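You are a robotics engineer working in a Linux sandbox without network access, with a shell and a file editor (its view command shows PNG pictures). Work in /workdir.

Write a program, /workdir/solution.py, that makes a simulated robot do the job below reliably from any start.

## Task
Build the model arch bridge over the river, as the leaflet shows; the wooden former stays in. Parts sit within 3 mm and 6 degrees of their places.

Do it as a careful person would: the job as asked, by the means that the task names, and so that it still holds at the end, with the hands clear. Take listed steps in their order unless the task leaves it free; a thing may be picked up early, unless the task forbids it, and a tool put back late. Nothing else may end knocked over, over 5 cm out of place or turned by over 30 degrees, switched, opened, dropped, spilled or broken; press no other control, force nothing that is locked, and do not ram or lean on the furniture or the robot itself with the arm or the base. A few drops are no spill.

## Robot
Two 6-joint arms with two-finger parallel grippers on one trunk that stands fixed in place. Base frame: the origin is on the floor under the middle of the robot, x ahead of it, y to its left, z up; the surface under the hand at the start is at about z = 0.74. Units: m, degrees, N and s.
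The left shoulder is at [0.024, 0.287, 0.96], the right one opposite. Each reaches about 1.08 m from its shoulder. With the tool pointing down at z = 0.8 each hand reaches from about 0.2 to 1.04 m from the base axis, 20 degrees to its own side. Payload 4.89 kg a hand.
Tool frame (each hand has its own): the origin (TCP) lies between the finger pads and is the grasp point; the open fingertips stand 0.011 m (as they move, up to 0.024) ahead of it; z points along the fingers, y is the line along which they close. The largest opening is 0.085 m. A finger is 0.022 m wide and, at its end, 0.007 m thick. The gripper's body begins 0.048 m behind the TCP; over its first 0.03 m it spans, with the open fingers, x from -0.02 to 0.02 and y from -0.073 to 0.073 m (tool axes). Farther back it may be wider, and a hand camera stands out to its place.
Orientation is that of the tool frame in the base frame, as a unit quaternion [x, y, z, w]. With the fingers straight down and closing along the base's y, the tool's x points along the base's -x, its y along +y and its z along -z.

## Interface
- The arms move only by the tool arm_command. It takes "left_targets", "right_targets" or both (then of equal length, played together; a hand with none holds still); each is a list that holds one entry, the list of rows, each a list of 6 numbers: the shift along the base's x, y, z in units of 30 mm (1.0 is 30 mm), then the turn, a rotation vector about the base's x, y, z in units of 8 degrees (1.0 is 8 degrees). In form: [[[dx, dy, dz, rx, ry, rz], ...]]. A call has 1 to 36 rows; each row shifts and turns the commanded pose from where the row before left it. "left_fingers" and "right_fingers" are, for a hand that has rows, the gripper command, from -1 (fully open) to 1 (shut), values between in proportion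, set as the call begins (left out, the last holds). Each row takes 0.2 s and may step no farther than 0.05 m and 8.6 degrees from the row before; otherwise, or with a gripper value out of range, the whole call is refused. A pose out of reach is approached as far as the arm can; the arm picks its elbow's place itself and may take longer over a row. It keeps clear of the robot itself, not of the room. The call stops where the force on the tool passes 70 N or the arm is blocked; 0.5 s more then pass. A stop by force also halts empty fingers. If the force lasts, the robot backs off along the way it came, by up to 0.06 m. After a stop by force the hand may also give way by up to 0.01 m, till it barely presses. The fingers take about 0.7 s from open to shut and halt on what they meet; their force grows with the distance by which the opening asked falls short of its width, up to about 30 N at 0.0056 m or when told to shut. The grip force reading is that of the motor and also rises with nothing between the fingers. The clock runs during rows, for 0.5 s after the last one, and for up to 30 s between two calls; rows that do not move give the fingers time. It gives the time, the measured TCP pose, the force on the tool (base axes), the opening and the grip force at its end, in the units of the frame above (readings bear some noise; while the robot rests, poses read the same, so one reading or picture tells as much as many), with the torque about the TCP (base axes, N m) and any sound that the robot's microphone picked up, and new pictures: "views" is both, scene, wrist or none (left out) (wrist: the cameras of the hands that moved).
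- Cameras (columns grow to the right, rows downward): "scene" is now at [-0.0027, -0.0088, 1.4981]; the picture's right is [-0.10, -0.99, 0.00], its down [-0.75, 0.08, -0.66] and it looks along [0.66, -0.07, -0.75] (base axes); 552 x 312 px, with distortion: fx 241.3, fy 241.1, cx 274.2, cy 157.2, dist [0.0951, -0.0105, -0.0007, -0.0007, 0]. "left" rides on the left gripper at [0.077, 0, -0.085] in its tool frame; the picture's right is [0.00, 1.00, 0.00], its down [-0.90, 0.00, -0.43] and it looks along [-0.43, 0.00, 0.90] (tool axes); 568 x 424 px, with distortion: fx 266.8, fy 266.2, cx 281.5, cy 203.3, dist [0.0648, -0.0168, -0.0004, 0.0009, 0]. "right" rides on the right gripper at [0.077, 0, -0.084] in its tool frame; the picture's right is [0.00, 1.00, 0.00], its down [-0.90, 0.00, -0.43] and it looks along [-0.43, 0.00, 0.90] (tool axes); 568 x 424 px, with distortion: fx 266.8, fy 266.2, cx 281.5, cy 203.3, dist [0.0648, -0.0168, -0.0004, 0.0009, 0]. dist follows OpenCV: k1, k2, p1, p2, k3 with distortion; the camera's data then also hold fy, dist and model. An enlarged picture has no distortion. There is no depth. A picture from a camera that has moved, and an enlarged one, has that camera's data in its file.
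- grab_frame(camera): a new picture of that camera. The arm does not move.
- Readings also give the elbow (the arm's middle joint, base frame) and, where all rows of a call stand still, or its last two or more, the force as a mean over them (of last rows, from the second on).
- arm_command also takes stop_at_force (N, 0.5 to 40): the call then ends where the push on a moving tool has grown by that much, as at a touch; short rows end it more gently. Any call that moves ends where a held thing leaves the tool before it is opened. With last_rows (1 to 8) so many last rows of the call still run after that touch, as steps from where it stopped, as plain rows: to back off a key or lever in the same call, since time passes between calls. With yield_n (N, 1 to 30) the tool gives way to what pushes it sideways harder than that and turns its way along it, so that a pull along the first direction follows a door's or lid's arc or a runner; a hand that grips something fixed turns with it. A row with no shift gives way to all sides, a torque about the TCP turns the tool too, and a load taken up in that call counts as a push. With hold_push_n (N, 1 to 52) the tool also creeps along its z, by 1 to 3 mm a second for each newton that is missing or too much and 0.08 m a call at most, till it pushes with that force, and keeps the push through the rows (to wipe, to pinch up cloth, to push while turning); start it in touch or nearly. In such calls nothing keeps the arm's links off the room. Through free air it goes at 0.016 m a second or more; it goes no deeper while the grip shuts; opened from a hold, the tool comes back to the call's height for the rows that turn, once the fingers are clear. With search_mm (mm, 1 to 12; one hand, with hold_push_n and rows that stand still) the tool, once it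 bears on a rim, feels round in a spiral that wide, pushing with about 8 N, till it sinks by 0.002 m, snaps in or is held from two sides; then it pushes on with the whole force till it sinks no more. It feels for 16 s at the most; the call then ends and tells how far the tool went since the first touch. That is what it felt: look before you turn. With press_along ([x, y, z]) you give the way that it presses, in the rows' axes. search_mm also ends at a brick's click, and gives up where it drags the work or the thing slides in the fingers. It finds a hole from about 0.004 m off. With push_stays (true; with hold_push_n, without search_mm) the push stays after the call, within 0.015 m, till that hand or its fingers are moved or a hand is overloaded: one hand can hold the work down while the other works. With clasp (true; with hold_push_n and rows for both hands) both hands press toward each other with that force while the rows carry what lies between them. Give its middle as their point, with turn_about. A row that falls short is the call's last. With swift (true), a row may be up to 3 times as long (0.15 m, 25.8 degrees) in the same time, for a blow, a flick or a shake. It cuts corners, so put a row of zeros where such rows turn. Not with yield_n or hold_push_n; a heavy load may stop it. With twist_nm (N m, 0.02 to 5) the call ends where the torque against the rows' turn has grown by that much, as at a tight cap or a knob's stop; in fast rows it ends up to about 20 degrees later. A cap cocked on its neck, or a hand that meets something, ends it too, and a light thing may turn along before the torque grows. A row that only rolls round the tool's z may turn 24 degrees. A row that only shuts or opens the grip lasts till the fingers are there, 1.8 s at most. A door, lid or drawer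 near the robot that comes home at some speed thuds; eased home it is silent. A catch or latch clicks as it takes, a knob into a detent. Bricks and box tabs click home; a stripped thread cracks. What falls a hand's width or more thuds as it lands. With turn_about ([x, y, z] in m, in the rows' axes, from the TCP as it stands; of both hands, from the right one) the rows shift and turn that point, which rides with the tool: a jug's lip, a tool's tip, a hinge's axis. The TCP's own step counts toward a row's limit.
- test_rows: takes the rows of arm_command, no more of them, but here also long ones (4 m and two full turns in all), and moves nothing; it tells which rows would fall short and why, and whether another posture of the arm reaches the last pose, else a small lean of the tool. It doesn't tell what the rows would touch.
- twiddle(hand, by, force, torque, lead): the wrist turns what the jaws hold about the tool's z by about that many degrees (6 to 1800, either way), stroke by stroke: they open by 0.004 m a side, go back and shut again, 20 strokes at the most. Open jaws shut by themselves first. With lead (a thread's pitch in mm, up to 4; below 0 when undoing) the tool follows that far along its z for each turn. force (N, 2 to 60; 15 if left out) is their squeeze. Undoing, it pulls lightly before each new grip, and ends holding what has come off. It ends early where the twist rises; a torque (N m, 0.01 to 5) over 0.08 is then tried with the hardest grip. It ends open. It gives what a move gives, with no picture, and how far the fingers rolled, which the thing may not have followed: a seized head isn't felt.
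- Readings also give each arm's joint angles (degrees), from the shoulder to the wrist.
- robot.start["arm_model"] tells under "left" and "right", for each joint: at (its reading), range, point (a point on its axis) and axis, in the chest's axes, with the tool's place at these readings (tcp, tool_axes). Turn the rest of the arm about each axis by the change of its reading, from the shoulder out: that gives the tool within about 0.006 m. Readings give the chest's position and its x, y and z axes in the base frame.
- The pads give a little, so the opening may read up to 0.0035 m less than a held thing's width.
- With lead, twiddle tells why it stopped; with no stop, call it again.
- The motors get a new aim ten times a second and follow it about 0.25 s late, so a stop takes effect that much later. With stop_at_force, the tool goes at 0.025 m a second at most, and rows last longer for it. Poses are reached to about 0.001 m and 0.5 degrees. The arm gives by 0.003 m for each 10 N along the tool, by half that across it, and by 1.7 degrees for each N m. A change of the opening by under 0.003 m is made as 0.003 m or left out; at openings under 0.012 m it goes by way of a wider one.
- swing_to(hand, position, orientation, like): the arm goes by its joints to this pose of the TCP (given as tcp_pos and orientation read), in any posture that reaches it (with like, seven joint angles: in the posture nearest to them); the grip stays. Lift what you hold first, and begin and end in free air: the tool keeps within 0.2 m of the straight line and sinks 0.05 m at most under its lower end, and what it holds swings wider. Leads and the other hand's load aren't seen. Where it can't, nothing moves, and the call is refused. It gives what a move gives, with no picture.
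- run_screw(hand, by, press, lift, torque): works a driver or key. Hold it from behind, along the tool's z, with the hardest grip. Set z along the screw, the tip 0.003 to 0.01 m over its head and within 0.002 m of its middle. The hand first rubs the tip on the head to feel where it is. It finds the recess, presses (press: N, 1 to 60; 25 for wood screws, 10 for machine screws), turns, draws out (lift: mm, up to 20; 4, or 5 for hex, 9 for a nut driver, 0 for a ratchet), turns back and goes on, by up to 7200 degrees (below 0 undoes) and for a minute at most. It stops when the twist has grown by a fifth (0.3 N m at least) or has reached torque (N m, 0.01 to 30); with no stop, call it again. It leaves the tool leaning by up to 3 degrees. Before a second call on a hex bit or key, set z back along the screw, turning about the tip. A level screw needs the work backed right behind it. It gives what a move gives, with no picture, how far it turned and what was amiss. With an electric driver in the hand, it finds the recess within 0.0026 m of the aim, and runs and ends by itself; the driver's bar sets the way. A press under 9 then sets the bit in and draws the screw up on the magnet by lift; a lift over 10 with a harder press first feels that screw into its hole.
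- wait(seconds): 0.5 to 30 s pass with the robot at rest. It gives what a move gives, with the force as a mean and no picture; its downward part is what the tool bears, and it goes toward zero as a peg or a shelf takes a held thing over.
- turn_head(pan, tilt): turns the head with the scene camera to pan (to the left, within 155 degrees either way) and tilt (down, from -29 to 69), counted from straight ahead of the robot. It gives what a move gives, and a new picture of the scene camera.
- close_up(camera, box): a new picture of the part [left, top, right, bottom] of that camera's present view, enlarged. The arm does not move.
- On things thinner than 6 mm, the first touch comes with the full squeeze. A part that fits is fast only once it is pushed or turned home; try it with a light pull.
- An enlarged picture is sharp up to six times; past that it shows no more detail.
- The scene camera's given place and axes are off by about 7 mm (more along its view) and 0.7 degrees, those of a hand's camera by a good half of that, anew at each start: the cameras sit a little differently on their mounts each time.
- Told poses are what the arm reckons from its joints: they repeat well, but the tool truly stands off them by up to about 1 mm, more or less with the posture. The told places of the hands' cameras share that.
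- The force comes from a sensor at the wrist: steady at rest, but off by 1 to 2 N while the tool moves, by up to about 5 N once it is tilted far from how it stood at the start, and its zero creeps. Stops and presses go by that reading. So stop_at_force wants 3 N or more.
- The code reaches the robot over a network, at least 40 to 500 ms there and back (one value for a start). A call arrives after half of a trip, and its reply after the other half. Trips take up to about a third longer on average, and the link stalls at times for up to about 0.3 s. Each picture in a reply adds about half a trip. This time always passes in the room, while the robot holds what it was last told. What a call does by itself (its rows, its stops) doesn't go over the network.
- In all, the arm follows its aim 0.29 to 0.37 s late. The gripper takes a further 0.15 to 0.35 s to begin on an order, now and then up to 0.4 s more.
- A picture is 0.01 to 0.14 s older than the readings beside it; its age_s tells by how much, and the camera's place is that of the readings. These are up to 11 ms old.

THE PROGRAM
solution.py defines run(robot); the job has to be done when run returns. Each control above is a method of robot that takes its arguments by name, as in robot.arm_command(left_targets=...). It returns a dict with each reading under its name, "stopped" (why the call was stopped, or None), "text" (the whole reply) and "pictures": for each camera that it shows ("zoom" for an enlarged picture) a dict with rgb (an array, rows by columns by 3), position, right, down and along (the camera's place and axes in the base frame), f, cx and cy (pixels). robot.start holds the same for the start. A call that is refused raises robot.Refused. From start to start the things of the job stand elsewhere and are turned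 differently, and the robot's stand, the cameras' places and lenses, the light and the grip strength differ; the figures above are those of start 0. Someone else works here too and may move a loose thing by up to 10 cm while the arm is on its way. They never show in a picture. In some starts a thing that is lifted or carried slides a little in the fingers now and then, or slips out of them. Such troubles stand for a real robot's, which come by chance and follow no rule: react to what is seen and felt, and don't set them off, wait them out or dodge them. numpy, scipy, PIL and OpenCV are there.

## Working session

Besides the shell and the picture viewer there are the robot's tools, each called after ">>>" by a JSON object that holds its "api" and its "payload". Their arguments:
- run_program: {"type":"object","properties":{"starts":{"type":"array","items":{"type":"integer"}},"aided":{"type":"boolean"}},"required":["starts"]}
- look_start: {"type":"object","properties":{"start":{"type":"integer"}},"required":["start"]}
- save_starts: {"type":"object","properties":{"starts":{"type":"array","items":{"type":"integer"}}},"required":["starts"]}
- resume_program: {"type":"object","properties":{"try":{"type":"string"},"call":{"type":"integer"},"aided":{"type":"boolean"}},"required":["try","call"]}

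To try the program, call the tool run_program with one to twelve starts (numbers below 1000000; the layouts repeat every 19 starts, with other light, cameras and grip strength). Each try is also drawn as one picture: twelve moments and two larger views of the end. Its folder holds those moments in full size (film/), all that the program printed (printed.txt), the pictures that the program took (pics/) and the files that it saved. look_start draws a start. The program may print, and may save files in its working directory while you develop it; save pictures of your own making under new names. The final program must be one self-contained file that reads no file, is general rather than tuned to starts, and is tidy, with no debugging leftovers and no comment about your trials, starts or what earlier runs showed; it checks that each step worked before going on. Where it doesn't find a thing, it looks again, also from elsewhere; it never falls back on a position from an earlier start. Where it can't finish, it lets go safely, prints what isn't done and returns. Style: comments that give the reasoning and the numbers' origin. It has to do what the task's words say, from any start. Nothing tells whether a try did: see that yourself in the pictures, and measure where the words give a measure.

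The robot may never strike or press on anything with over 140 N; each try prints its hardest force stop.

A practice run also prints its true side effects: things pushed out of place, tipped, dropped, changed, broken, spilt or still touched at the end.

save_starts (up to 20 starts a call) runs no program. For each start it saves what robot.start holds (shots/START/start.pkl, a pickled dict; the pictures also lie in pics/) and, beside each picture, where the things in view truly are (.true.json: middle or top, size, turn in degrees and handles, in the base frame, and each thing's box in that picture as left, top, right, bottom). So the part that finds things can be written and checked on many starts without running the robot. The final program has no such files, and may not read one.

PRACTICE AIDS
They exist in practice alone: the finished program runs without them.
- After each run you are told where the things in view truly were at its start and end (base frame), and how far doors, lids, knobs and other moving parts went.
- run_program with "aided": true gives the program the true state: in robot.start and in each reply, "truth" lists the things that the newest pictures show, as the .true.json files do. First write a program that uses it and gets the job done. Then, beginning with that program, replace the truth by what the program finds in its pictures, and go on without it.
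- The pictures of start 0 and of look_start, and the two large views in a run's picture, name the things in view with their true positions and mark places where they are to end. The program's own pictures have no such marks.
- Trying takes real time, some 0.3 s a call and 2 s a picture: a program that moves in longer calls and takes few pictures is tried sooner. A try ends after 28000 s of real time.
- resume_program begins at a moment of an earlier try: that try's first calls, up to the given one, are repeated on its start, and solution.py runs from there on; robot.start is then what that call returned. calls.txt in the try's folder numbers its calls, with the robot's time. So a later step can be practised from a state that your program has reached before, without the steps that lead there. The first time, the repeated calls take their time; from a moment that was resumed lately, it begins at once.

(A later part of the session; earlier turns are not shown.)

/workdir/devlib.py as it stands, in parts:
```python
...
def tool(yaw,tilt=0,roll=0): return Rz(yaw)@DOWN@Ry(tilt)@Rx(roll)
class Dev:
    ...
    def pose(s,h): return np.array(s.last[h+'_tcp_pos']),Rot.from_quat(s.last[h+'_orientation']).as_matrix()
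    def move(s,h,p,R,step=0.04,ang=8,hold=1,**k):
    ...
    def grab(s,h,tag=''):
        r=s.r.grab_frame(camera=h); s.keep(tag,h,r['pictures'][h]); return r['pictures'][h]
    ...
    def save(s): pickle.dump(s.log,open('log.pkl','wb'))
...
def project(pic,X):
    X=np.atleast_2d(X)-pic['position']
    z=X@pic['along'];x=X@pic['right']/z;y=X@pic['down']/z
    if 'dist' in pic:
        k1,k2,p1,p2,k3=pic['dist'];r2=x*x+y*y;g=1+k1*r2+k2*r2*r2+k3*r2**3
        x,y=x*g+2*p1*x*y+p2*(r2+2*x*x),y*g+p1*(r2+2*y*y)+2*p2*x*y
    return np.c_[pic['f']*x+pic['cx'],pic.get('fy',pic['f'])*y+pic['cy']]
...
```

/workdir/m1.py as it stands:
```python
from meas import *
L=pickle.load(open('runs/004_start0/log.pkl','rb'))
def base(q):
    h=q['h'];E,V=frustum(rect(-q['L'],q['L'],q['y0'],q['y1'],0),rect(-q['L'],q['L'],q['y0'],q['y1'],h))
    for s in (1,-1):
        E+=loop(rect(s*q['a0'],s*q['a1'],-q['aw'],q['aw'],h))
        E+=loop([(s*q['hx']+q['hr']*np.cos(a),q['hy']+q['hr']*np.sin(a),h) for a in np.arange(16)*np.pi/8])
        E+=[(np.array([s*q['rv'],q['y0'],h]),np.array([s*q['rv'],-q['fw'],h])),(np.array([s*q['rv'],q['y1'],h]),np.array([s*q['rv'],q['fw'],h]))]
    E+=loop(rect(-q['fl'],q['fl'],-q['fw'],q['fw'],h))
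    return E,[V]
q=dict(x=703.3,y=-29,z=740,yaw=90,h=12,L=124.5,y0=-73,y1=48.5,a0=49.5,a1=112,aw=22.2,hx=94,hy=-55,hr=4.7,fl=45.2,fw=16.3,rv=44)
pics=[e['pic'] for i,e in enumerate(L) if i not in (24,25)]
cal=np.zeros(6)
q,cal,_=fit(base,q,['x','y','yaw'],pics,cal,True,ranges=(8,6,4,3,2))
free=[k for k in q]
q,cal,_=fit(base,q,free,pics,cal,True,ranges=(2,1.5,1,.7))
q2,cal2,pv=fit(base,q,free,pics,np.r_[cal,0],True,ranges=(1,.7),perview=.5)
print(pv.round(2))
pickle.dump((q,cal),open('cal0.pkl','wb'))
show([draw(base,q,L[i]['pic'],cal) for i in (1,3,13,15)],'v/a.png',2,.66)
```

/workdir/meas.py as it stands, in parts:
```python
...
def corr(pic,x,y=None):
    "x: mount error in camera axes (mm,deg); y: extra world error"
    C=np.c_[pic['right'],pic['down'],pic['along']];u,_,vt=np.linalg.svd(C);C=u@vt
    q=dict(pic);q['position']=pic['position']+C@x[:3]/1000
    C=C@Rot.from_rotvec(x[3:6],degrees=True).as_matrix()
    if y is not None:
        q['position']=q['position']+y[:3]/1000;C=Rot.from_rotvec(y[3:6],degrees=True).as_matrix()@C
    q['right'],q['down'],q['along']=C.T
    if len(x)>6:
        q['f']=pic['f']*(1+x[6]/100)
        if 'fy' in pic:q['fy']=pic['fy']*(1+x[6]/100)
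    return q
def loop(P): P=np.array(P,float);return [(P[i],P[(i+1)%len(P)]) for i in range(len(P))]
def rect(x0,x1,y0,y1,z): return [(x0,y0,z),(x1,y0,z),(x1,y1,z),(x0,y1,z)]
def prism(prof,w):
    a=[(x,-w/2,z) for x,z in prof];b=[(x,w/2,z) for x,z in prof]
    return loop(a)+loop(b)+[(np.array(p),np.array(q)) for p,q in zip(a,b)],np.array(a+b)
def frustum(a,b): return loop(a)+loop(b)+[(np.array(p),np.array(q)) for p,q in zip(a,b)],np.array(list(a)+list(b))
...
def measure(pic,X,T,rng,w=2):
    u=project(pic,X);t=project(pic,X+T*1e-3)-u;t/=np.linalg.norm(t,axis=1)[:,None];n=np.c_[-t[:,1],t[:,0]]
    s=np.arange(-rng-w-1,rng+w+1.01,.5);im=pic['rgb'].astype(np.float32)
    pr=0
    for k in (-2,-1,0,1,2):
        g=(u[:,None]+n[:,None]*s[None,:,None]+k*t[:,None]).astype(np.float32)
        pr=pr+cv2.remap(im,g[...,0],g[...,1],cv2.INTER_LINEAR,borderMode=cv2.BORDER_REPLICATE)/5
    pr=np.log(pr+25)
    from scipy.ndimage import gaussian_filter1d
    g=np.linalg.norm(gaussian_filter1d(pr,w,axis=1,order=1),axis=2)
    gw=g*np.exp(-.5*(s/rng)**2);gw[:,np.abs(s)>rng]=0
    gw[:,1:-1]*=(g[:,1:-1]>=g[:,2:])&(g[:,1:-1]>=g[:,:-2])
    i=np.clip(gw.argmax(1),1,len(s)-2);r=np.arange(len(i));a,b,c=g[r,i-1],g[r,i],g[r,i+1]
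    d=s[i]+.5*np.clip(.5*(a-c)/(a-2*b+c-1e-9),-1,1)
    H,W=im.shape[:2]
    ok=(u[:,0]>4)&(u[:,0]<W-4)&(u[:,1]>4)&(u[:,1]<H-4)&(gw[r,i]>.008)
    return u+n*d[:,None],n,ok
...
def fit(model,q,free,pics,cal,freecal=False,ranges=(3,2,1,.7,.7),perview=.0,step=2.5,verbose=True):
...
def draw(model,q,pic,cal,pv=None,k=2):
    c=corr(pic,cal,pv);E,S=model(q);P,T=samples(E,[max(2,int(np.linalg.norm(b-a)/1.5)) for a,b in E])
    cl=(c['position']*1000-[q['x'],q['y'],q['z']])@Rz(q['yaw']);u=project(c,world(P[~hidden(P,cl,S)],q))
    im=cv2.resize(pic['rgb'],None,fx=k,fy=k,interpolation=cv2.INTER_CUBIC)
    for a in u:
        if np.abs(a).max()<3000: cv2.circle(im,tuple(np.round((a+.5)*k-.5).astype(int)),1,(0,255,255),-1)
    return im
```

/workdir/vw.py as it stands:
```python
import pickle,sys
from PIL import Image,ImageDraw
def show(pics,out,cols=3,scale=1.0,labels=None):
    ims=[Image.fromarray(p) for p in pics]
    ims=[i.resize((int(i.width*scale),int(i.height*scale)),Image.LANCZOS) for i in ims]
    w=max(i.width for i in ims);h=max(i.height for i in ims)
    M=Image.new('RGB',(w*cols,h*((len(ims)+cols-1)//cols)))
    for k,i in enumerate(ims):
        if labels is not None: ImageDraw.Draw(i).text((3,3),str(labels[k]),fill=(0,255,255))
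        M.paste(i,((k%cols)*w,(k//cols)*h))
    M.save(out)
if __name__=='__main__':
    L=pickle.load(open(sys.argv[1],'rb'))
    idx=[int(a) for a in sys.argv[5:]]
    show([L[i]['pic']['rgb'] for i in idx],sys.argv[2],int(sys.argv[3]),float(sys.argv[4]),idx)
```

View /workdir/v/a.png

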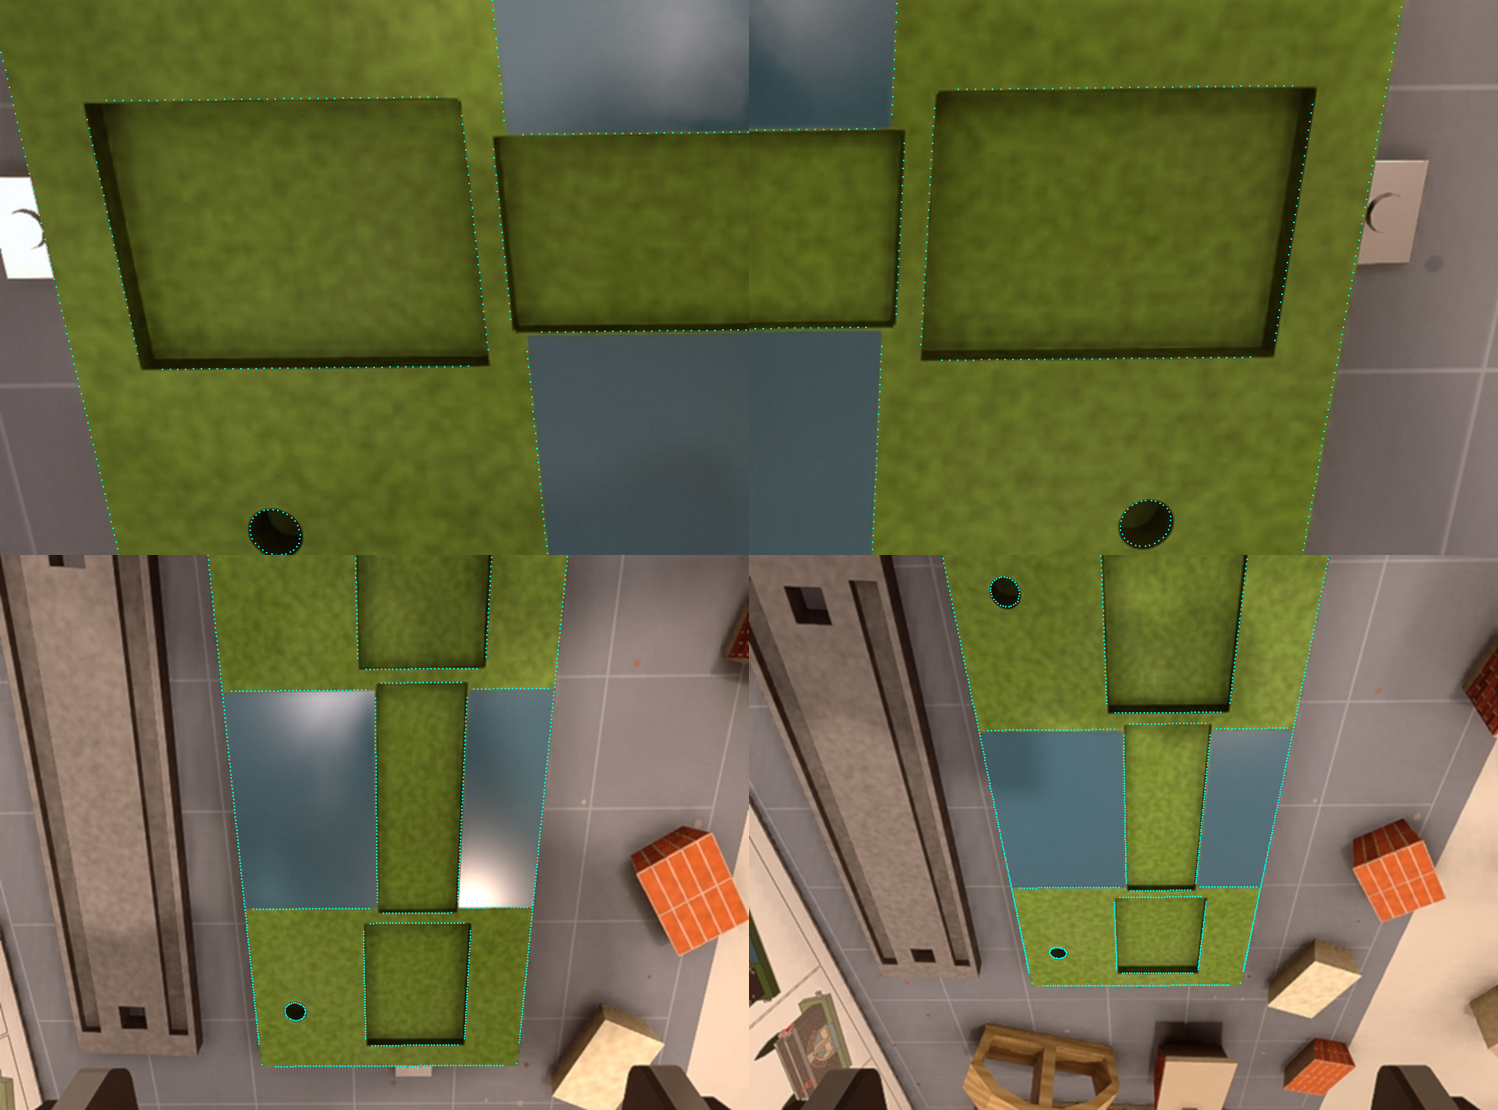

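```bash
cd /workdir; cat > m2.py <<'EOF'
from meas import *
import sys
L=pickle.load(open('runs/005_start0/log.pkl','rb'))
_,cal=pickle.load(open('cal0.pkl','rb'))
A=np.array
def peg(q,E,S,h):
    x=q['px'];a=q['pw'];b=q['pt']
    e,V=frustum(rect(x-a,x+a,-a,a,h),rect(x-a,x+a,-a,a,h+q['p1']));E+=e;S.append(V)
    e,V=frustum(rect(x-a,x+a,-a,a,h+q['p1']),rect(x-b,x+b,-b,b,h+q['p2']));E+=e[4:];S.append(V)
def abut(q):
    l=q['l'];E,V=prism([(-l,0),(l,0),(l,q['h']),(q['sx'],q['h']),(-l,q['sz'])],q['w']);S=[V];peg(q,E,S,q['h']);return E,S
def seg(q):
    E,V=prism([(-q['a'],0),(q['a'],0),(q['b'],q['h']),(-q['b'],q['h'])],q['w']);return E,[V]
def span(q):
    l=q['l'];h=q['h']
    pr=[(q['x0'],0),(l,0),(l,h),(-l,h),(-l,q['z2']),(q['x1'],q['z1'])]
    E,V=prism(pr,q['w']);S=[prism([pr[0],pr[1],pr[2],(q['x1'],h),pr[5]],q['w'])[1],prism([(l,h),pr[3],pr[4],pr[5],(l,q['z1'])],q['w'])[1]];peg(q,E,S,h);return E,S
def para(q):
    E,V=prism([(-q['l'],0),(q['l'],0),(q['l'],q['h']),(-q['l'],q['h'])],q['w']);return E,[V]
def deck(q):
    E,V=prism([(-q['l'],0),(q['l'],0),(q['l'],q['h']),(-q['l'],q['h'])],q['w']);h=q['h']
    for s in (1,-1):
        E+=loop(rect(-q['gl'],q['gl'],s*q['g0'],s*q['g1'],h))+loop(rect(s*q['hx']-q['hw'],s*q['hx']+q['hw'],-q['hw'],q['hw'],h))
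    return E,[V]
def form(q):
    r=[(q['x0'],0),(q['x0'],q['z0']),(q['x1'],q['z1']),(q['x2'],q['z2']),(q['x3'],q['z3'])]
    pr=r+[(-x,z) for x,z in r[::-1]]
    E,V=prism(pr,q['w']);return E,[V]
J=dict(abut=(abut,dict(x=473,y=123,z=740.3,yaw=152,l=30,w=44,h=44,sx=-14,sz=33,px=12,pw=5,pt=3,p1=4,p2=7),[0,1,2]),
seg=(seg,dict(x=511,y=-5,z=740.3,yaw=-88,a=12,b=15.5,h=18,w=43),[3,4,5,6]),
key=(seg,dict(x=617,y=92,z=740.3,yaw=-25,a=12,b=15.5,h=18,w=46),[7,8,9]),
span=(span,dict(x=678,y=-230,z=740.3,yaw=115,l=42,w=43,h=39,x0=-2,x1=-20,z1=24,z2=37,px=24,pw=5,pt=3,p1=4,p2=7),[10,11,12]),
para=(para,dict(x=789,y=-354,z=740.3,yaw=-11,l=100,w=9,h=22),[16,17,18,21]),
deck=(deck,dict(x=830,y=-26,z=740.3,yaw=-93,l=112,w=55,h=12,gl=100.6,g0=15,g1=24,hx=92,hw=5.6),[22,23,24,25,26,27,28]),
form=(form,dict(x=780,y=179,z=740.3,yaw=-20,x0=44,z0=8,x1=49.5,z1=35,x2=33,z2=51,x3=12,z3=60,w=32),[29,30,31,32]))
ims=[];out={}
for n in sys.argv[1:]:
    m,q,idx=J[n];pics=[L[i]['pic'] for i in idx]
    if n=='abut': q['yaw']+=180
    if n=='span': q['yaw']+=0
    q,_,_=fit(m,q,['x','y','yaw'],pics,cal,ranges=(3,2),verbose=False)
    print(n,end=' ');q,_,pv=fit(m,q,[k for k in q if k!='z'],pics,cal,ranges=(3,2,1.5,1,.7,.5),perview=.5,step=1.2)
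    out[n]=q
    ims+=[draw(m,q,L[i]['pic'],cal,pv[k]) for k,i in enumerate(idx) if i in (1,2,4,11,12,21,26,29,32)]
show(ims,'v/a.png',3,.45)
EOF
OMP_NUM_THREADS=1 python3 m2.py abut seg key span para deck form
```

```text
abut {'x': 470.7, 'y': 123.67, 'yaw': 332.02, 'l': 31.01, 'w': 43.65, 'h': 43.44, 'sx': -15.25, 'sz': 35.13, 'px': 13.21, 'pw': 2.35, 'pt': 2.44, 'p1': 2.84, 'p2': 6.13} cal [ 0.8   0.32  4.11  0.15 -0.36  0.39] rms 0.093
seg {'x': 509.43, 'y': -4.84, 'yaw': -88.35, 'a': 11.57, 'b': 15.28, 'h': 17.83, 'w': 43.28} cal [ 0.8   0.32  4.11  0.15 -0.36  0.39] rms 0.084
key {'x': 615.63, 'y': 92.48, 'yaw': -24.46, 'a': 11.82, 'b': 15.65, 'h': 17.78, 'w': 46.12} cal [ 0.8   0.32  4.11  0.15 -0.36  0.39] rms 0.038
span {'x': 676.55, 'y': -229.78, 'yaw': 114.71, 'l': 42.05, 'w': 43.58, 'h': 36.21, 'x0': -1.95, 'x1': -29.67, 'z1': 31.27, 'z2': 36.24, 'px': 23.97, 'pw': 5.05, 'pt': 3.01, 'p1': 6.95, 'p2': 9.02} cal [ 0.8   0.32  4.11  0.15 -0.36  0.39] rms 0.067
para {'x': 787.03, 'y': -352.96, 'yaw': -10.74, 'l': 100.03, 'w': 8.62, 'h': 20.67} cal [ 0.8   0.32  4.11  0.15 -0.36  0.39] rms 0.092
deck {'x': 828.27, 'y': -25.63, 'yaw': -92.58, 'l': 111.76, 'w': 54.65, 'h': 11.26, 'gl': 100.51, 'g0': 15.48, 'g1': 24.51, 'hx': 91.96, 'hw': 5.94} cal [ 0.8   0.32  4.11  0.15 -0.36  0.39] rms 0.071
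form {'x': 778.97, 'y': 180.07, 'yaw': -20.17, 'x0': 44.12, 'z0': 7.65, 'x1': 49.51, 'z1': 31.25, 'x2': 33.67, 'z2': 48.78, 'x3': 11.92, 'z3': 58.45, 'w': 32.21} cal [ 0.8   0.32  4.11  0.15 -0.36  0.39] rms 0.061
```

View /workdir/v/a.png

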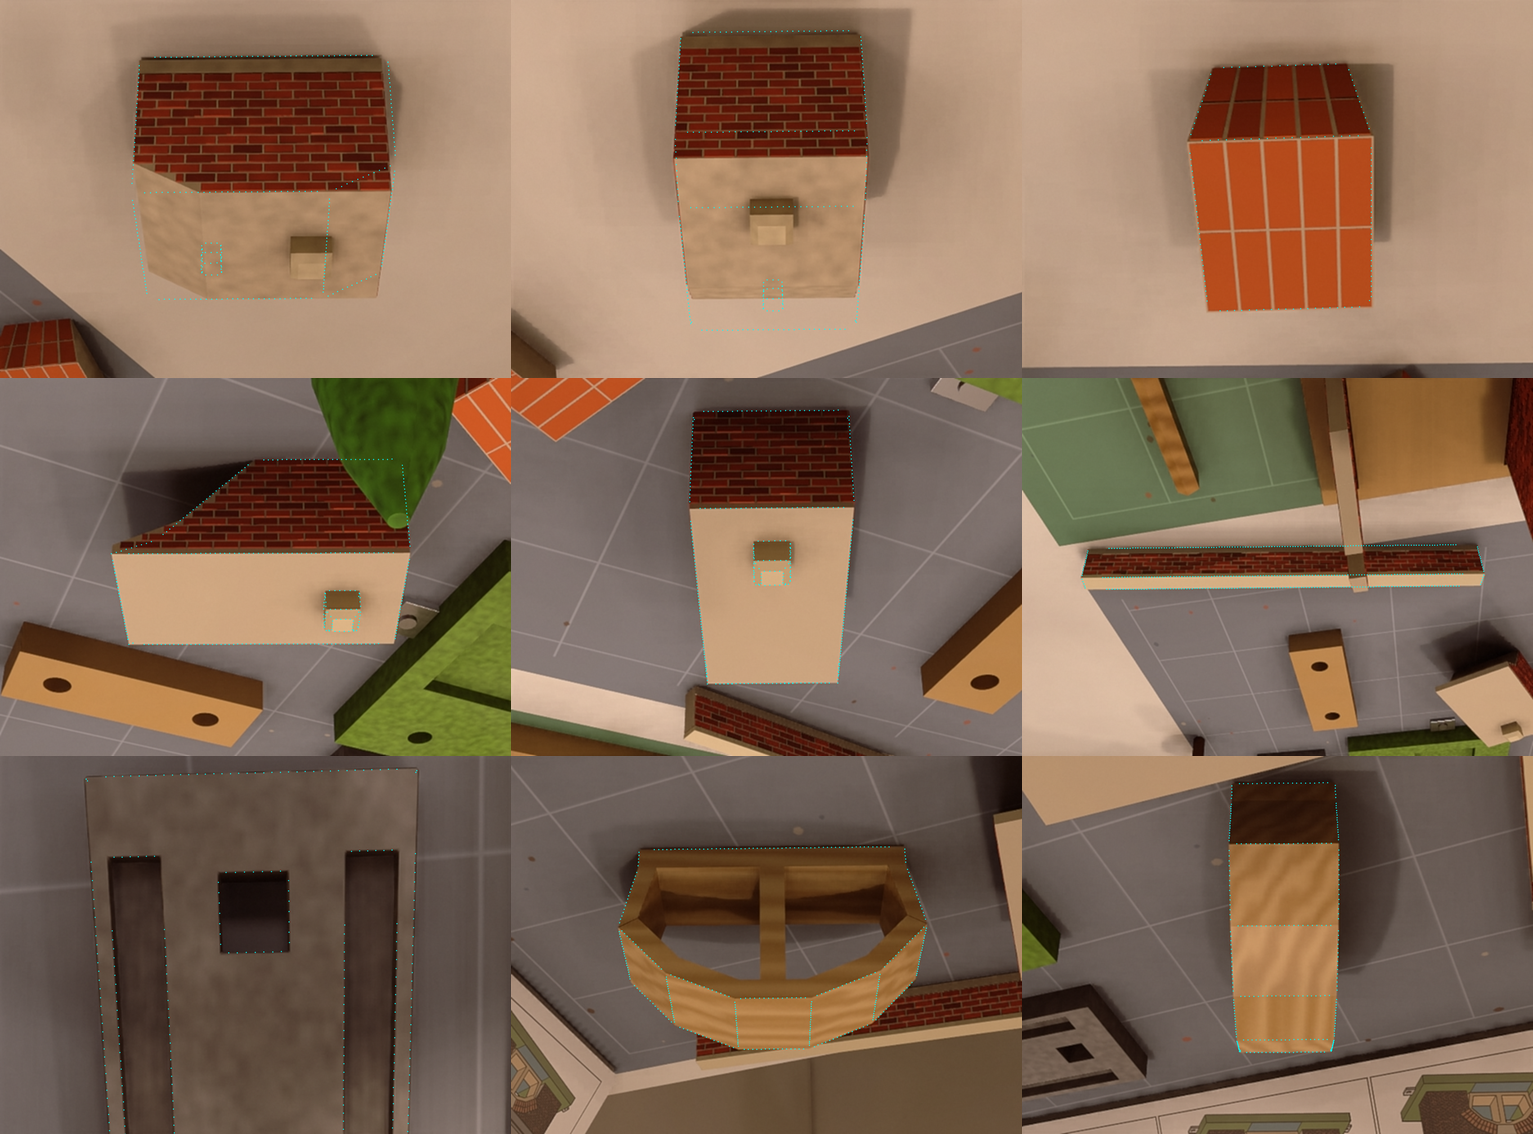

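```bash
cd /workdir; python3 - <<'EOF'
s=open('meas.py').read()
s=s.replace("pr=np.log(pr+25)","pr=pr/(pr.mean((1,2),keepdims=True)+25)")
s=s.replace("""        if 'fy' in pic:q['fy']=pic['fy']*(1+x[6]/100)
""","""        if 'fy' in pic:q['fy']=pic['fy']*(1+x[6]/100)
    if len(x)>7:
        if 'dist' in pic: q['dist']=pic['dist']+[x[7]/100,0,0,0,0];q['cx']=pic['cx']+x[9];q['cy']=pic['cy']+x[10]
        else: q['dist']=np.array([x[8]/100,0,0,0,0])
""")
open('meas.py','w').write(s)
s=open('m1.py').read()
s=s[:s.index("q=dict(x=703")]
s=s.replace("    return E,[V]","""    if q.get('deep'):
        for s in (1,-1): E+=[(np.array([s*q['a0'],-q['aw'],h-q['da']]),np.array([s*q['a1'],-q['aw'],h-q['da']]))]
        E+=[(np.array([-q['fl'],-q['fw'],h-q['df']]),np.array([q['fl'],-q['fw'],h-q['df']]))]
    return E,[V]""")
s+='''
if __name__=='__main__':
    q,cal=pickle.load(open('cal0.pkl','rb'))
    pics=[e['pic'] for i,e in enumerate(L) if i not in (24,25)]
    free=[k for k in q]
    q,cal,_=fit(base,q,free,pics,cal[:6],True,ranges=(1,.7))
    pickle.dump((q,cal),open('cal0.pkl','wb'))
    fit(base,q,free,pics,np.r_[cal,0],True,ranges=(1,.7))
    fit(base,q,free,pics,np.r_[cal,0,0,0,0,0],True,ranges=(1,.7))
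    q2,cal2,pv=fit(base,q,free,pics,np.r_[cal,0,0,0,0,0],True,ranges=(1,.7),perview=.5)
    print(np.sqrt((pv**2).mean(0)))
    q.update(deep=1,da=5,df=3)
    fit(base,q,['da','df'],[L[i]['pic'] for i in (1,2,3,9)],cal,ranges=(1,.5,.3),perview=.5)
'''
open('m1.py','w').write(s)
s=open('m2.py').read()
s=s.replace("q['yaw']+=180","q['yaw']+=0").replace("[k for k in q if k!='z']","[k for k in q]").replace("h=39,x0=-2,x1=-20,z1=24,z2=37,px=24,pw=5,pt=3,p1=4,p2=7","h=36.5,x0=-2,x1=-24,z1=25,z2=34.5,px=24,pw=5,pt=3,p1=7,p2=9").replace("sz=33,px=12,pw=5,pt=3,p1=4,p2=7","sz=35,px=12,pw=5,pt=3,p1=5,p2=7").replace("(1,2,4,11,12,21,26,29,32)","(1,2,11)").replace("3,.45","3,.45")
open('m2.py','w').write(s)
EOF
export OMP_NUM_THREADS=1; python3 m1.py;  python3 m2.py abut seg key span para deck form | sed 's/cal.*rms/rms/'
python3 - <<'EOF'
from meas import *
L=pickle.load(open('runs/005_start0/log.pkl','rb'));_,cal=pickle.load(open('cal0.pkl','rb'))
# tree: carve profile from silhouettes
for i in (14,15):
    c=corr(L[i]['pic'],cal);im=c['rgb'].astype(float)
    m=((im[...,1]>im[...,0]*1.0)&(im[...,2]<.5*im[...,1]))|(im.sum(2)<130)
    out=[]
    C=np.array([569.4,-251.6])
    for z in range(0,106,3):
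        best=0
        for r in np.arange(.2,17,.1):
            a=np.arange(36)*np.pi/18;u=np.round(project(c,np.c_[C[0]+r*np.cos(a),C[1]+r*np.sin(a),np.full(36,740.3+z)]/1000)).astype(int)
            if not m[np.clip(u[:,1],0,420),np.clip(u[:,0],0,567)].mean()>.9:break
            best=r
        out.append((z,round(float(best),1)))
    print(out)
show([np.ascontiguousarray(L[i]['pic']['rgb'][::-1,170:400]) for i in (14,15)],'v/b.png',2,1.6)
EOF
```

```text
{'x': 704.03, 'y': -29.71, 'z': 740.02, 'yaw': 90.05, 'h': 13.47, 'L': 122.1, 'y0': -71.86, 'y1': 47.93, 'a0': 49.19, 'a1': 110.52, 'aw': 22.69, 'hx': 92.18, 'hy': -54.06, 'hr': 4.77, 'fl': 44.69, 'fw': 16.76, 'rv': 42.23} cal [ 0.73  0.52  3.72  0.17 -0.34  0.35] rms 0.142
{'x': 703.93, 'y': -29.75, 'z': 739.98, 'yaw': 90.04, 'h': 13.64, 'L': 122.6, 'y0': -72.19, 'y1': 48.12, 'a0': 49.42, 'a1': 111.01, 'aw': 22.79, 'hx': 92.61, 'hy': -54.29, 'hr': 4.78, 'fl': 44.89, 'fw': 16.83, 'rv': 42.43} cal [ 0.71  0.69  3.81  0.16 -0.34  0.37 -0.56] rms 0.141
{'x': 703.95, 'y': -29.77, 'z': 740.05, 'yaw': 90.06, 'h': 13.59, 'L': 122.58, 'y0': -72.18, 'y1': 48.14, 'a0': 49.4, 'a1': 111.0, 'aw': 22.78, 'hx': 92.57, 'hy': -54.26, 'hr': 4.79, 'fl': 44.88, 'fw': 16.82, 'rv': 42.42} cal [ 0.61  0.62  4.    0.16 -0.33  0.34 -0.58 -0.18 -0.21 -0.21 -0.11] rms 0.134
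{'x': 704.1, 'y': -29.65, 'z': 740.01, 'yaw': 90.02, 'h': 13.49, 'L': 121.81, 'y0': -71.76, 'y1': 47.79, 'a0': 49.12, 'a1': 110.3, 'aw': 22.62, 'hx': 91.99, 'hy': -53.96, 'hr': 4.76, 'fl': 44.62, 'fw': 16.73, 'rv': 42.17} cal [ 0.94  0.16  4.03  0.11 -0.41  0.37  0.04 -0.    0.29 -0.4   0.07] rms 0.123
[0.18607533 0.22584346 0.25538746 0.04108365 0.02733398 0.0227368 ]
{'da': 7816138999.23, 'df': 11532173327.39} cal [ 0.73  0.52  3.72  0.17 -0.34  0.35] rms 0.084
abut {'x': 471.36, 'y': 123.46, 'z': 740.11, 'yaw': 152.13, 'l': 30.41, 'w': 43.75, 'h': 43.64, 'sx': -14.43, 'sz': 34.26, 'px': 12.16, 'pw': 5.08, 'pt': 3.23, 'p1': 5.18, 'p2': 6.98} rms 0.085
seg {'x': 509.69, 'y': -4.66, 'z': 739.54, 'yaw': -88.19, 'a': 11.75, 'b': 15.55, 'h': 18.02, 'w': 43.37} rms 0.084
key {'x': 615.68, 'y': 92.52, 'z': 740.27, 'yaw': -24.41, 'a': 11.82, 'b': 15.65, 'h': 17.82, 'w': 46.14} rms 0.036
span {'x': 676.58, 'y': -229.79, 'z': 740.31, 'yaw': 114.75, 'l': 42.07, 'w': 43.57, 'h': 36.37, 'x0': -1.82, 'x1': -29.65, 'z1': 31.31, 'z2': 36.38, 'px': 23.99, 'pw': 5.07, 'pt': 3.01, 'p1': 6.99, 'p2': 9.0} rms 0.066
para {'x': 787.02, 'y': -353.07, 'z': 740.69, 'yaw': -10.69, 'l': 100.05, 'w': 8.53, 'h': 20.92} rms 0.09
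deck {'x': 828.47, 'y': -25.59, 'z': 739.8, 'yaw': -92.54, 'l': 112.04, 'w': 54.75, 'h': 11.55, 'gl': 100.83, 'g0': 15.5, 'g1': 24.61, 'hx': 92.2, 'hw': 6.01} rms 0.065
form {'x': 778.6, 'y': 179.91, 'z': 741.31, 'yaw': -20.13, 'x0': 44.06, 'z0': 7.59, 'x1': 49.43, 'z1': 31.22, 'x2': 33.62, 'z2': 48.7, 'x3': 11.9, 'z3': 58.36, 'w': 32.13} rms 0.048
[(0, 3.4), (3, 4.4), (6, 4.3), (9, 4.3), (12, 4.3), (15, 4.3), (18, 4.3), (21, 4.3), (24, 4.3), (27, 4.2), (30, 5.4), (33, 8.2), (36, 11.7), (39, 13.9), (42, 14.0), (45, 14.1), (48, 14.2), (51, 14.4), (54, 14.5), (57, 14.5), (60, 14.8), (63, 14.4), (66, 13.8), (69, 13.2), (72, 12.4), (75, 11.8), (78, 11.2), (81, 10.6), (84, 9.8), (87, 8.5), (90, 7.1), (93, 5.8), (96, 4.4), (99, 3.1), (102, 1.4), (105, 0.0)]
[(0, 4.1), (3, 4.2), (6, 4.2), (9, 4.2), (12, 4.2), (15, 4.2), (18, 4.2), (21, 3.9), (24, 3.9), (27, 5.5), (30, 7.5), (33, 9.8), (36, 12.4), (39, 13.9), (42, 14.1), (45, 14.4), (48, 14.6), (51, 14.8), (54, 15.0), (57, 15.2), (60, 14.9), (63, 14.1), (66, 13.8), (69, 12.9), (72, 12.4), (75, 11.5), (78, 10.9), (81, 10.1), (84, 9.3), (87, 7.9), (90, 6.5), (93, 5.2), (96, 3.7), (99, 2.5), (102, 0.6), (105, 0.0)]
```

View /workdir/v/a.png

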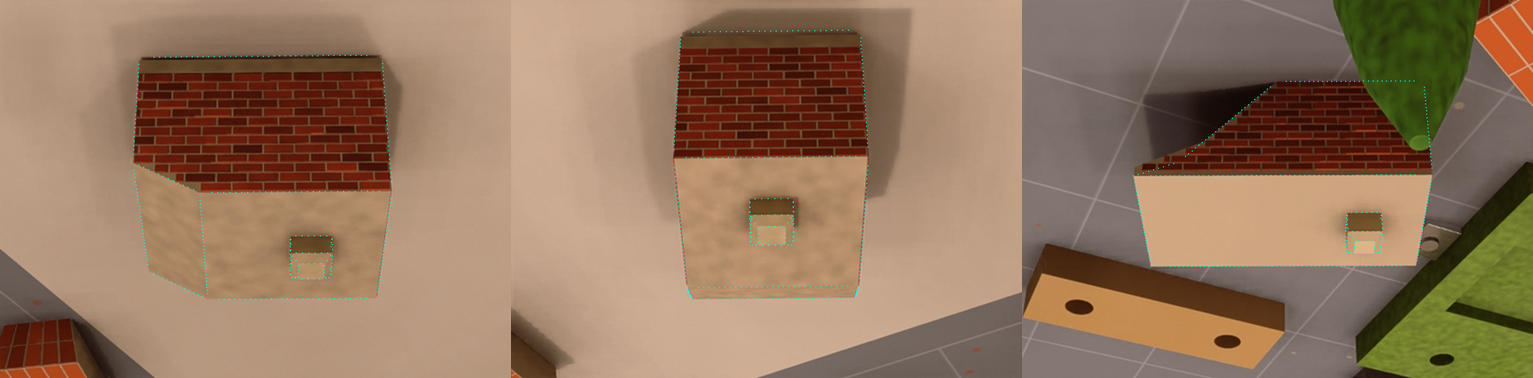

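View /workdir/v/b.png

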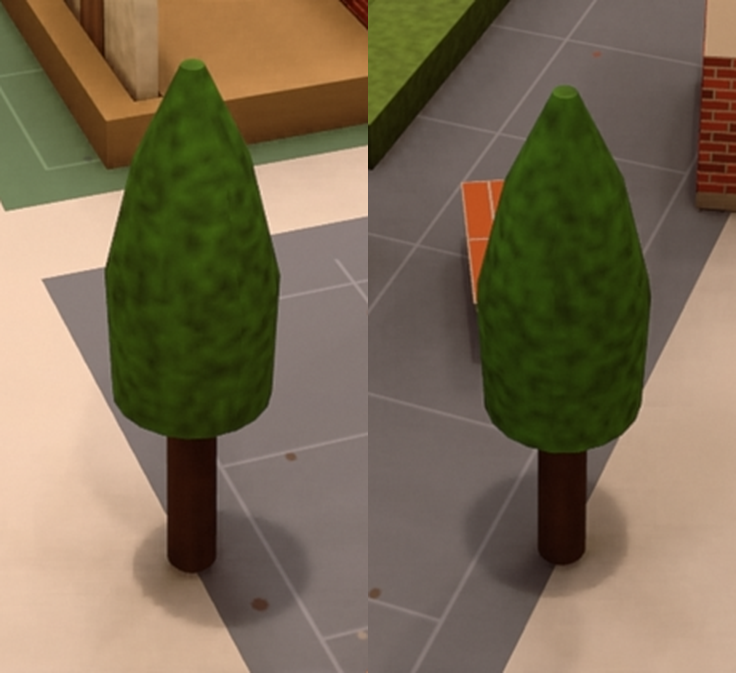

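```bash
cd /workdir
cat > body.py <<'EOF'
def st(d,h,tag=''):
    l=d.last;print(tag,l['clock'],np.round(np.array(l[h+'_tcp_pos'])*1000,1),l[h+'_orientation'],l[h+'_wrist_force'],l[h+'_torque'],l[h+'_opening'],l[h+'_finger_force'],l['stopped'])
def run(robot):
    d=Dev(robot)
    d.move('left',[0.45,0.55,1.05],tool(0))
    h='right'
    d.move(h,[.6,-.1,.92],tool(90),hold=2)
    def rel(v,n=1,hold=1,**k):
        p0,R0=d.pose(h)
        d.last=robot.arm_command(right_targets=[[list(np.array(v[:3])/30/n)+list(np.array(v[3:])/8/n)]*n+[[0]*6]*hold],**k)
        p1,R1=d.pose(h)
        print(v,'->',np.round((p1-p0)*1000,1),np.round(Rot.from_matrix(R1@R0.T).as_rotvec(degrees=True),2),np.round(p1*1000,1),d.last['clock'],d.last[h+'_opening'])
    for i in range(3): rel([0]*6)
    for v in [(.3,0,0),(.3,0,0),(.3,0,0),(-.3,0,0),(-.3,0,0),(0,.5,0),(0,.5,0),(0,-.5,0),(0,0,-1),(0,0,-1),(0,0,-5),(0,0,5),(2,2,0),(-2,-2,0)]: rel(list(v)+[0,0,0])
    for v in [(.3,0,0),(0,.3,0),(0,0,.3),(0,0,.3),(0,0,-.6)]: rel([0,0,0]+list(v))
    for i in range(3):
        rel([0,0,-10,0,0,0],n=10);rel([0,0,10,0,0,0],n=10)
    d.move(h,[.42,-.15,.86],tool(0),hold=2)
    for g in (-1,-.5,-.2,0,.3,.6,.8,1,-1):
        rel([0]*6,hold=5,right_fingers=g);d.grab(h,'fing')
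    # abutment
    A=np.array([.4729,.1229,.74]);R=tool(-27.9)
    d.move(h,A+[0,0,.13],R,right_fingers=-.5);d.grab(h,'pre')
    d.move(h,A+[0,0,.04],R,step=.015);d.move(h,A+[0,0,.04],R);d.grab(h,'at');st(d,h)
    rel([0]*6,hold=7,right_fingers=1);st(d,h,'shut');d.grab(h,'shut')
    d.move(h,A+[0,0,.13],R,step=.015);st(d,h,'up');d.grab(h,'up')
    B=np.array([.7056,-.03025-.08,.7535]);R=tool(90)
    d.move(h,B+[0,0,.12],R);d.grab(h,'over')
    d.move(h,B+[0,0,.045],R,step=.015);d.move(h,B+[0,0,.045],R);d.grab(h,'over');st(d,h)
    for i in range(7):
        rel([0,0,-2,0,0,0],n=3,hold=2,stop_at_force=5);st(d,h)
        if d.last['stopped']: print(d.last['text'][:400]);break
    d.grab(h,'in')
    rel([0]*6,hold=5,right_fingers=-.5);st(d,h)
    d.move(h,B+[0,0,.12],R,step=.015);d.grab(h,'after')
    d.save()
EOF
cat devlib.py body.py > solution.py
```

```text
(no output)
```

>>> {"api": "run_program", "payload": {"starts": [0]}}

```text
start 0: the program ran to its end; ended at 107 s after 71 calls; force stops 0; side effects: none; picture: runs/006_start0/film.png
truly, at the start (base frame, m): brick abutment middle [0.473, 0.123, 0.765], turned 152.0 degrees; curved brick spandrel middle [0.68, 0.181, 0.763], turned 87.0 degrees; brick abutment middle [0.565, -0.105, 0.765], turned -105.0 degrees; curved brick spandrel middle [0.678, -0.23, 0.763], turned 115.0 degrees; wooden arch former middle [0.78, 0.179, 0.77], turned -20.0 degrees; brick arch segment middle [0.594, 0.007, 0.749], turned 33.0 degrees; brick arch segment middle [0.601, -0.184, 0.749], turned 153.0 degrees; brick arch segment middle [0.511, -0.005, 0.749], turned -88.0 degrees; brick arch segment middle [0.592, 0.194, 0.749], turned 162.0 degrees; keystone middle [0.617, 0.092, 0.749],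 turned -25.0 degrees; road deck middle [0.83, -0.026, 0.746], turned -93.0 degrees; parapet wall middle [0.744, 0.27, 0.751], turned -6.0 degrees; parapet wall middle [0.789, -0.354, 0.751], turned -11.0 degrees; model poplar tree middle [0.89, -0.173, 0.791], turned 177.0 degrees; model poplar tree middle [0.571, -0.252, 0.791], turned 131.0 degrees; plastered partition middle [0.611, -0.433, 0.79], turned -90.0 degrees
truly, at the end (base frame, m): brick abutment middle [0.705, -0.11, 0.773], turned -90.0 degrees; curved brick spandrel middle [0.68, 0.181, 0.763], turned 87.0 degrees; brick abutment middle [0.565, -0.105, 0.765], turned -105.0 degrees; curved brick spandrel middle [0.678, -0.23, 0.763], turned 115.0 degrees; wooden arch former middle [0.78, 0.179, 0.77], turned -20.0 degrees; brick arch segment middle [0.594, 0.007, 0.749], turned 33.0 degrees; brick arch segment middle [0.601, -0.184, 0.749], turned 153.0 degrees; brick arch segment middle [0.511, -0.005, 0.749], turned -88.0 degrees; brick arch segment middle [0.592, 0.194, 0.749], turned 162.0 degrees; keystone middle [0.617, 0.092, 0.749], turned -25.0 degrees; road deck middle [0.83, -0.026, 0.746], turned -93.0 degrees; parapet wall middle [0.744, 0.27, 0.751], turned -6.0 degrees; parapet wall middle [0.789, -0.354, 0.751], turned -11.0 degrees; model poplar tree middle [0.89, -0.173, 0.791], turned 177.0 degrees; model poplar tree middle [0.571, -0.252, 0.791], turned 131.0 degrees; bridge leaflet middle [0.986, 0.072, 0.873], turned -92.0 degrees
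, 89.7, 69.3] [0.6, -0.1, -1.4] 0.0435
up 87.5 [472.4 123.2 870.2] [0.242, 0.97, 0.0, -0.003] [0.6, -0.1, -1.4] [0.0, 0.07, -0.01] 0.0435 29.9 None
move right [ 0.7056 -0.1102  0.8735] err mm [-0.7  -0.35  0.1 ] deg [0.24 0.08 0.  ] None 91.6 [14.7, 37.1, 0.0, 80.8, 117.8, 89.7, -75.3] [-0.3, -0.1, -1.2] 0.0435
move right [ 0.7056 -0.1102  0.7985] err mm [ 0.   -0.25 -0.1 ] deg [0.24 0.08 0.  ] None 93.9 [14.7, 42.6, 0.0, 83.8, 126.3, 89.7, -75.2] [-0.2, -0.3, -0.7] 0.0435
move right [ 0.7056 -0.1102  0.7985] err mm [ 0.3   0.75 -0.1 ] deg [-0.32  0.16  0.  ] None 95.1 [15.0, 42.7, 0.0, 83.4, 125.9, 90.2, -75.0] [0.0, -0.3, -0.8] 0.0435
 95.1 [ 705.9 -109.5  798.4] [-0.707, 0.707, -0.001, -0.003] [0.0, -0.3, -0.8] [0.03, -0.02, 0.01] 0.0435 29.6 None
[0, 0, -2, 0, 0, 0] -> [ 0.1 -0.1 -1.9] [ 0.16 -0.   -0.  ] [ 706.  -109.6  796.5] 97.0 0.0435
 97.0 [ 706.  -109.6  796.5] [-0.707, 0.707, 0.0, -0.002] [0.3, -0.5, -0.6] [0.06, 0.01, 0.0] 0.0435 29.0 None
[0, 0, -2, 0, 0, 0] -> [-0.2  0.1 -2.3] [0. 0. 0.] [ 705.8 -109.5  794.2] 98.7 0.0435
 98.7 [ 705.8 -109.5  794.2] [-0.707, 0.707, 0.0, -0.002] [0.3, -0.1, -1.0] [0.01, 0.01, -0.01] 0.0435 30.1 None
[0, 0, -2, 0, 0, 0] -> [ 0.3  0.  -1.4] [0. 0. 0.] [ 706.1 -109.5  792.8] 100.5 0.0435
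 100.5 [ 706.1 -109.5  792.8] [-0.707, 0.707, 0.0, -0.002] [0.4, -0.8, -0.5] [0.04, 0.04, 0.0] 0.0435 29.4 None
[0, 0, -2, 0, 0, 0] -> [-0.3 -0.1 -1.2] [-0.16  0.    0.  ] [ 705.8 -109.6  791.6] 102.0 0.0435
 102.0 [ 705.8 -109.6  791.6] [-0.707, 0.707, -0.001, -0.003] [0.1, -0.8, -1.0] [0.0, 0.01, 0.01] 0.0435 29.9 stopped in row 4 (right hand): the force on the tool changed by as much as was asked; the commanded pose now lies on the row's line, as far along as the tool got
clock: 102.0
left_tcp_pos: [0.4498, 0.5494, 1.0506]
left_orientation: [0.0, 1.0, 0.001, 0.001]
left_wrist_force: [-0.2, -0.1, 0.6]
left_torque: [0.01, -0.04, 0.0]
left_opening: 0.0853
left_finger_force: 0.1
left_joint angles: [-37.5, -13.0, 0.0, 115.0, 102.2, 90.0, -37.5]
left_elbow: [-0.012, 0.3559, 1.3739]
right_tcp_pos: [0.7058, -0.1096, 0.7916]
right_orientation: [-0.707, 0.707, -0.001, -0.003
[0, 0, 0, 0, 0, 0] -> [ 0.1 -0.2  0.8] [0. 0. 0.] [ 705.9 -109.8  792.4] 104.5 0.0635
 104.5 [ 705.9 -109.8  792.4] [-0.707, 0.707, -0.001, -0.003] [0.6, 0.0, 0.7] [0.0, 0.06, -0.01] 0.0635 0.0 None
move right [ 0.7056 -0.1102  0.8735] err mm [ 0.4  -0.25  0.  ] deg [ 0.16 -0.    0.  ] None 106.6 [14.8, 37.2, 0.0, 80.7, 117.9, 89.8, -75.3] [0.1, 0.3, -0.7] 0.0635
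```

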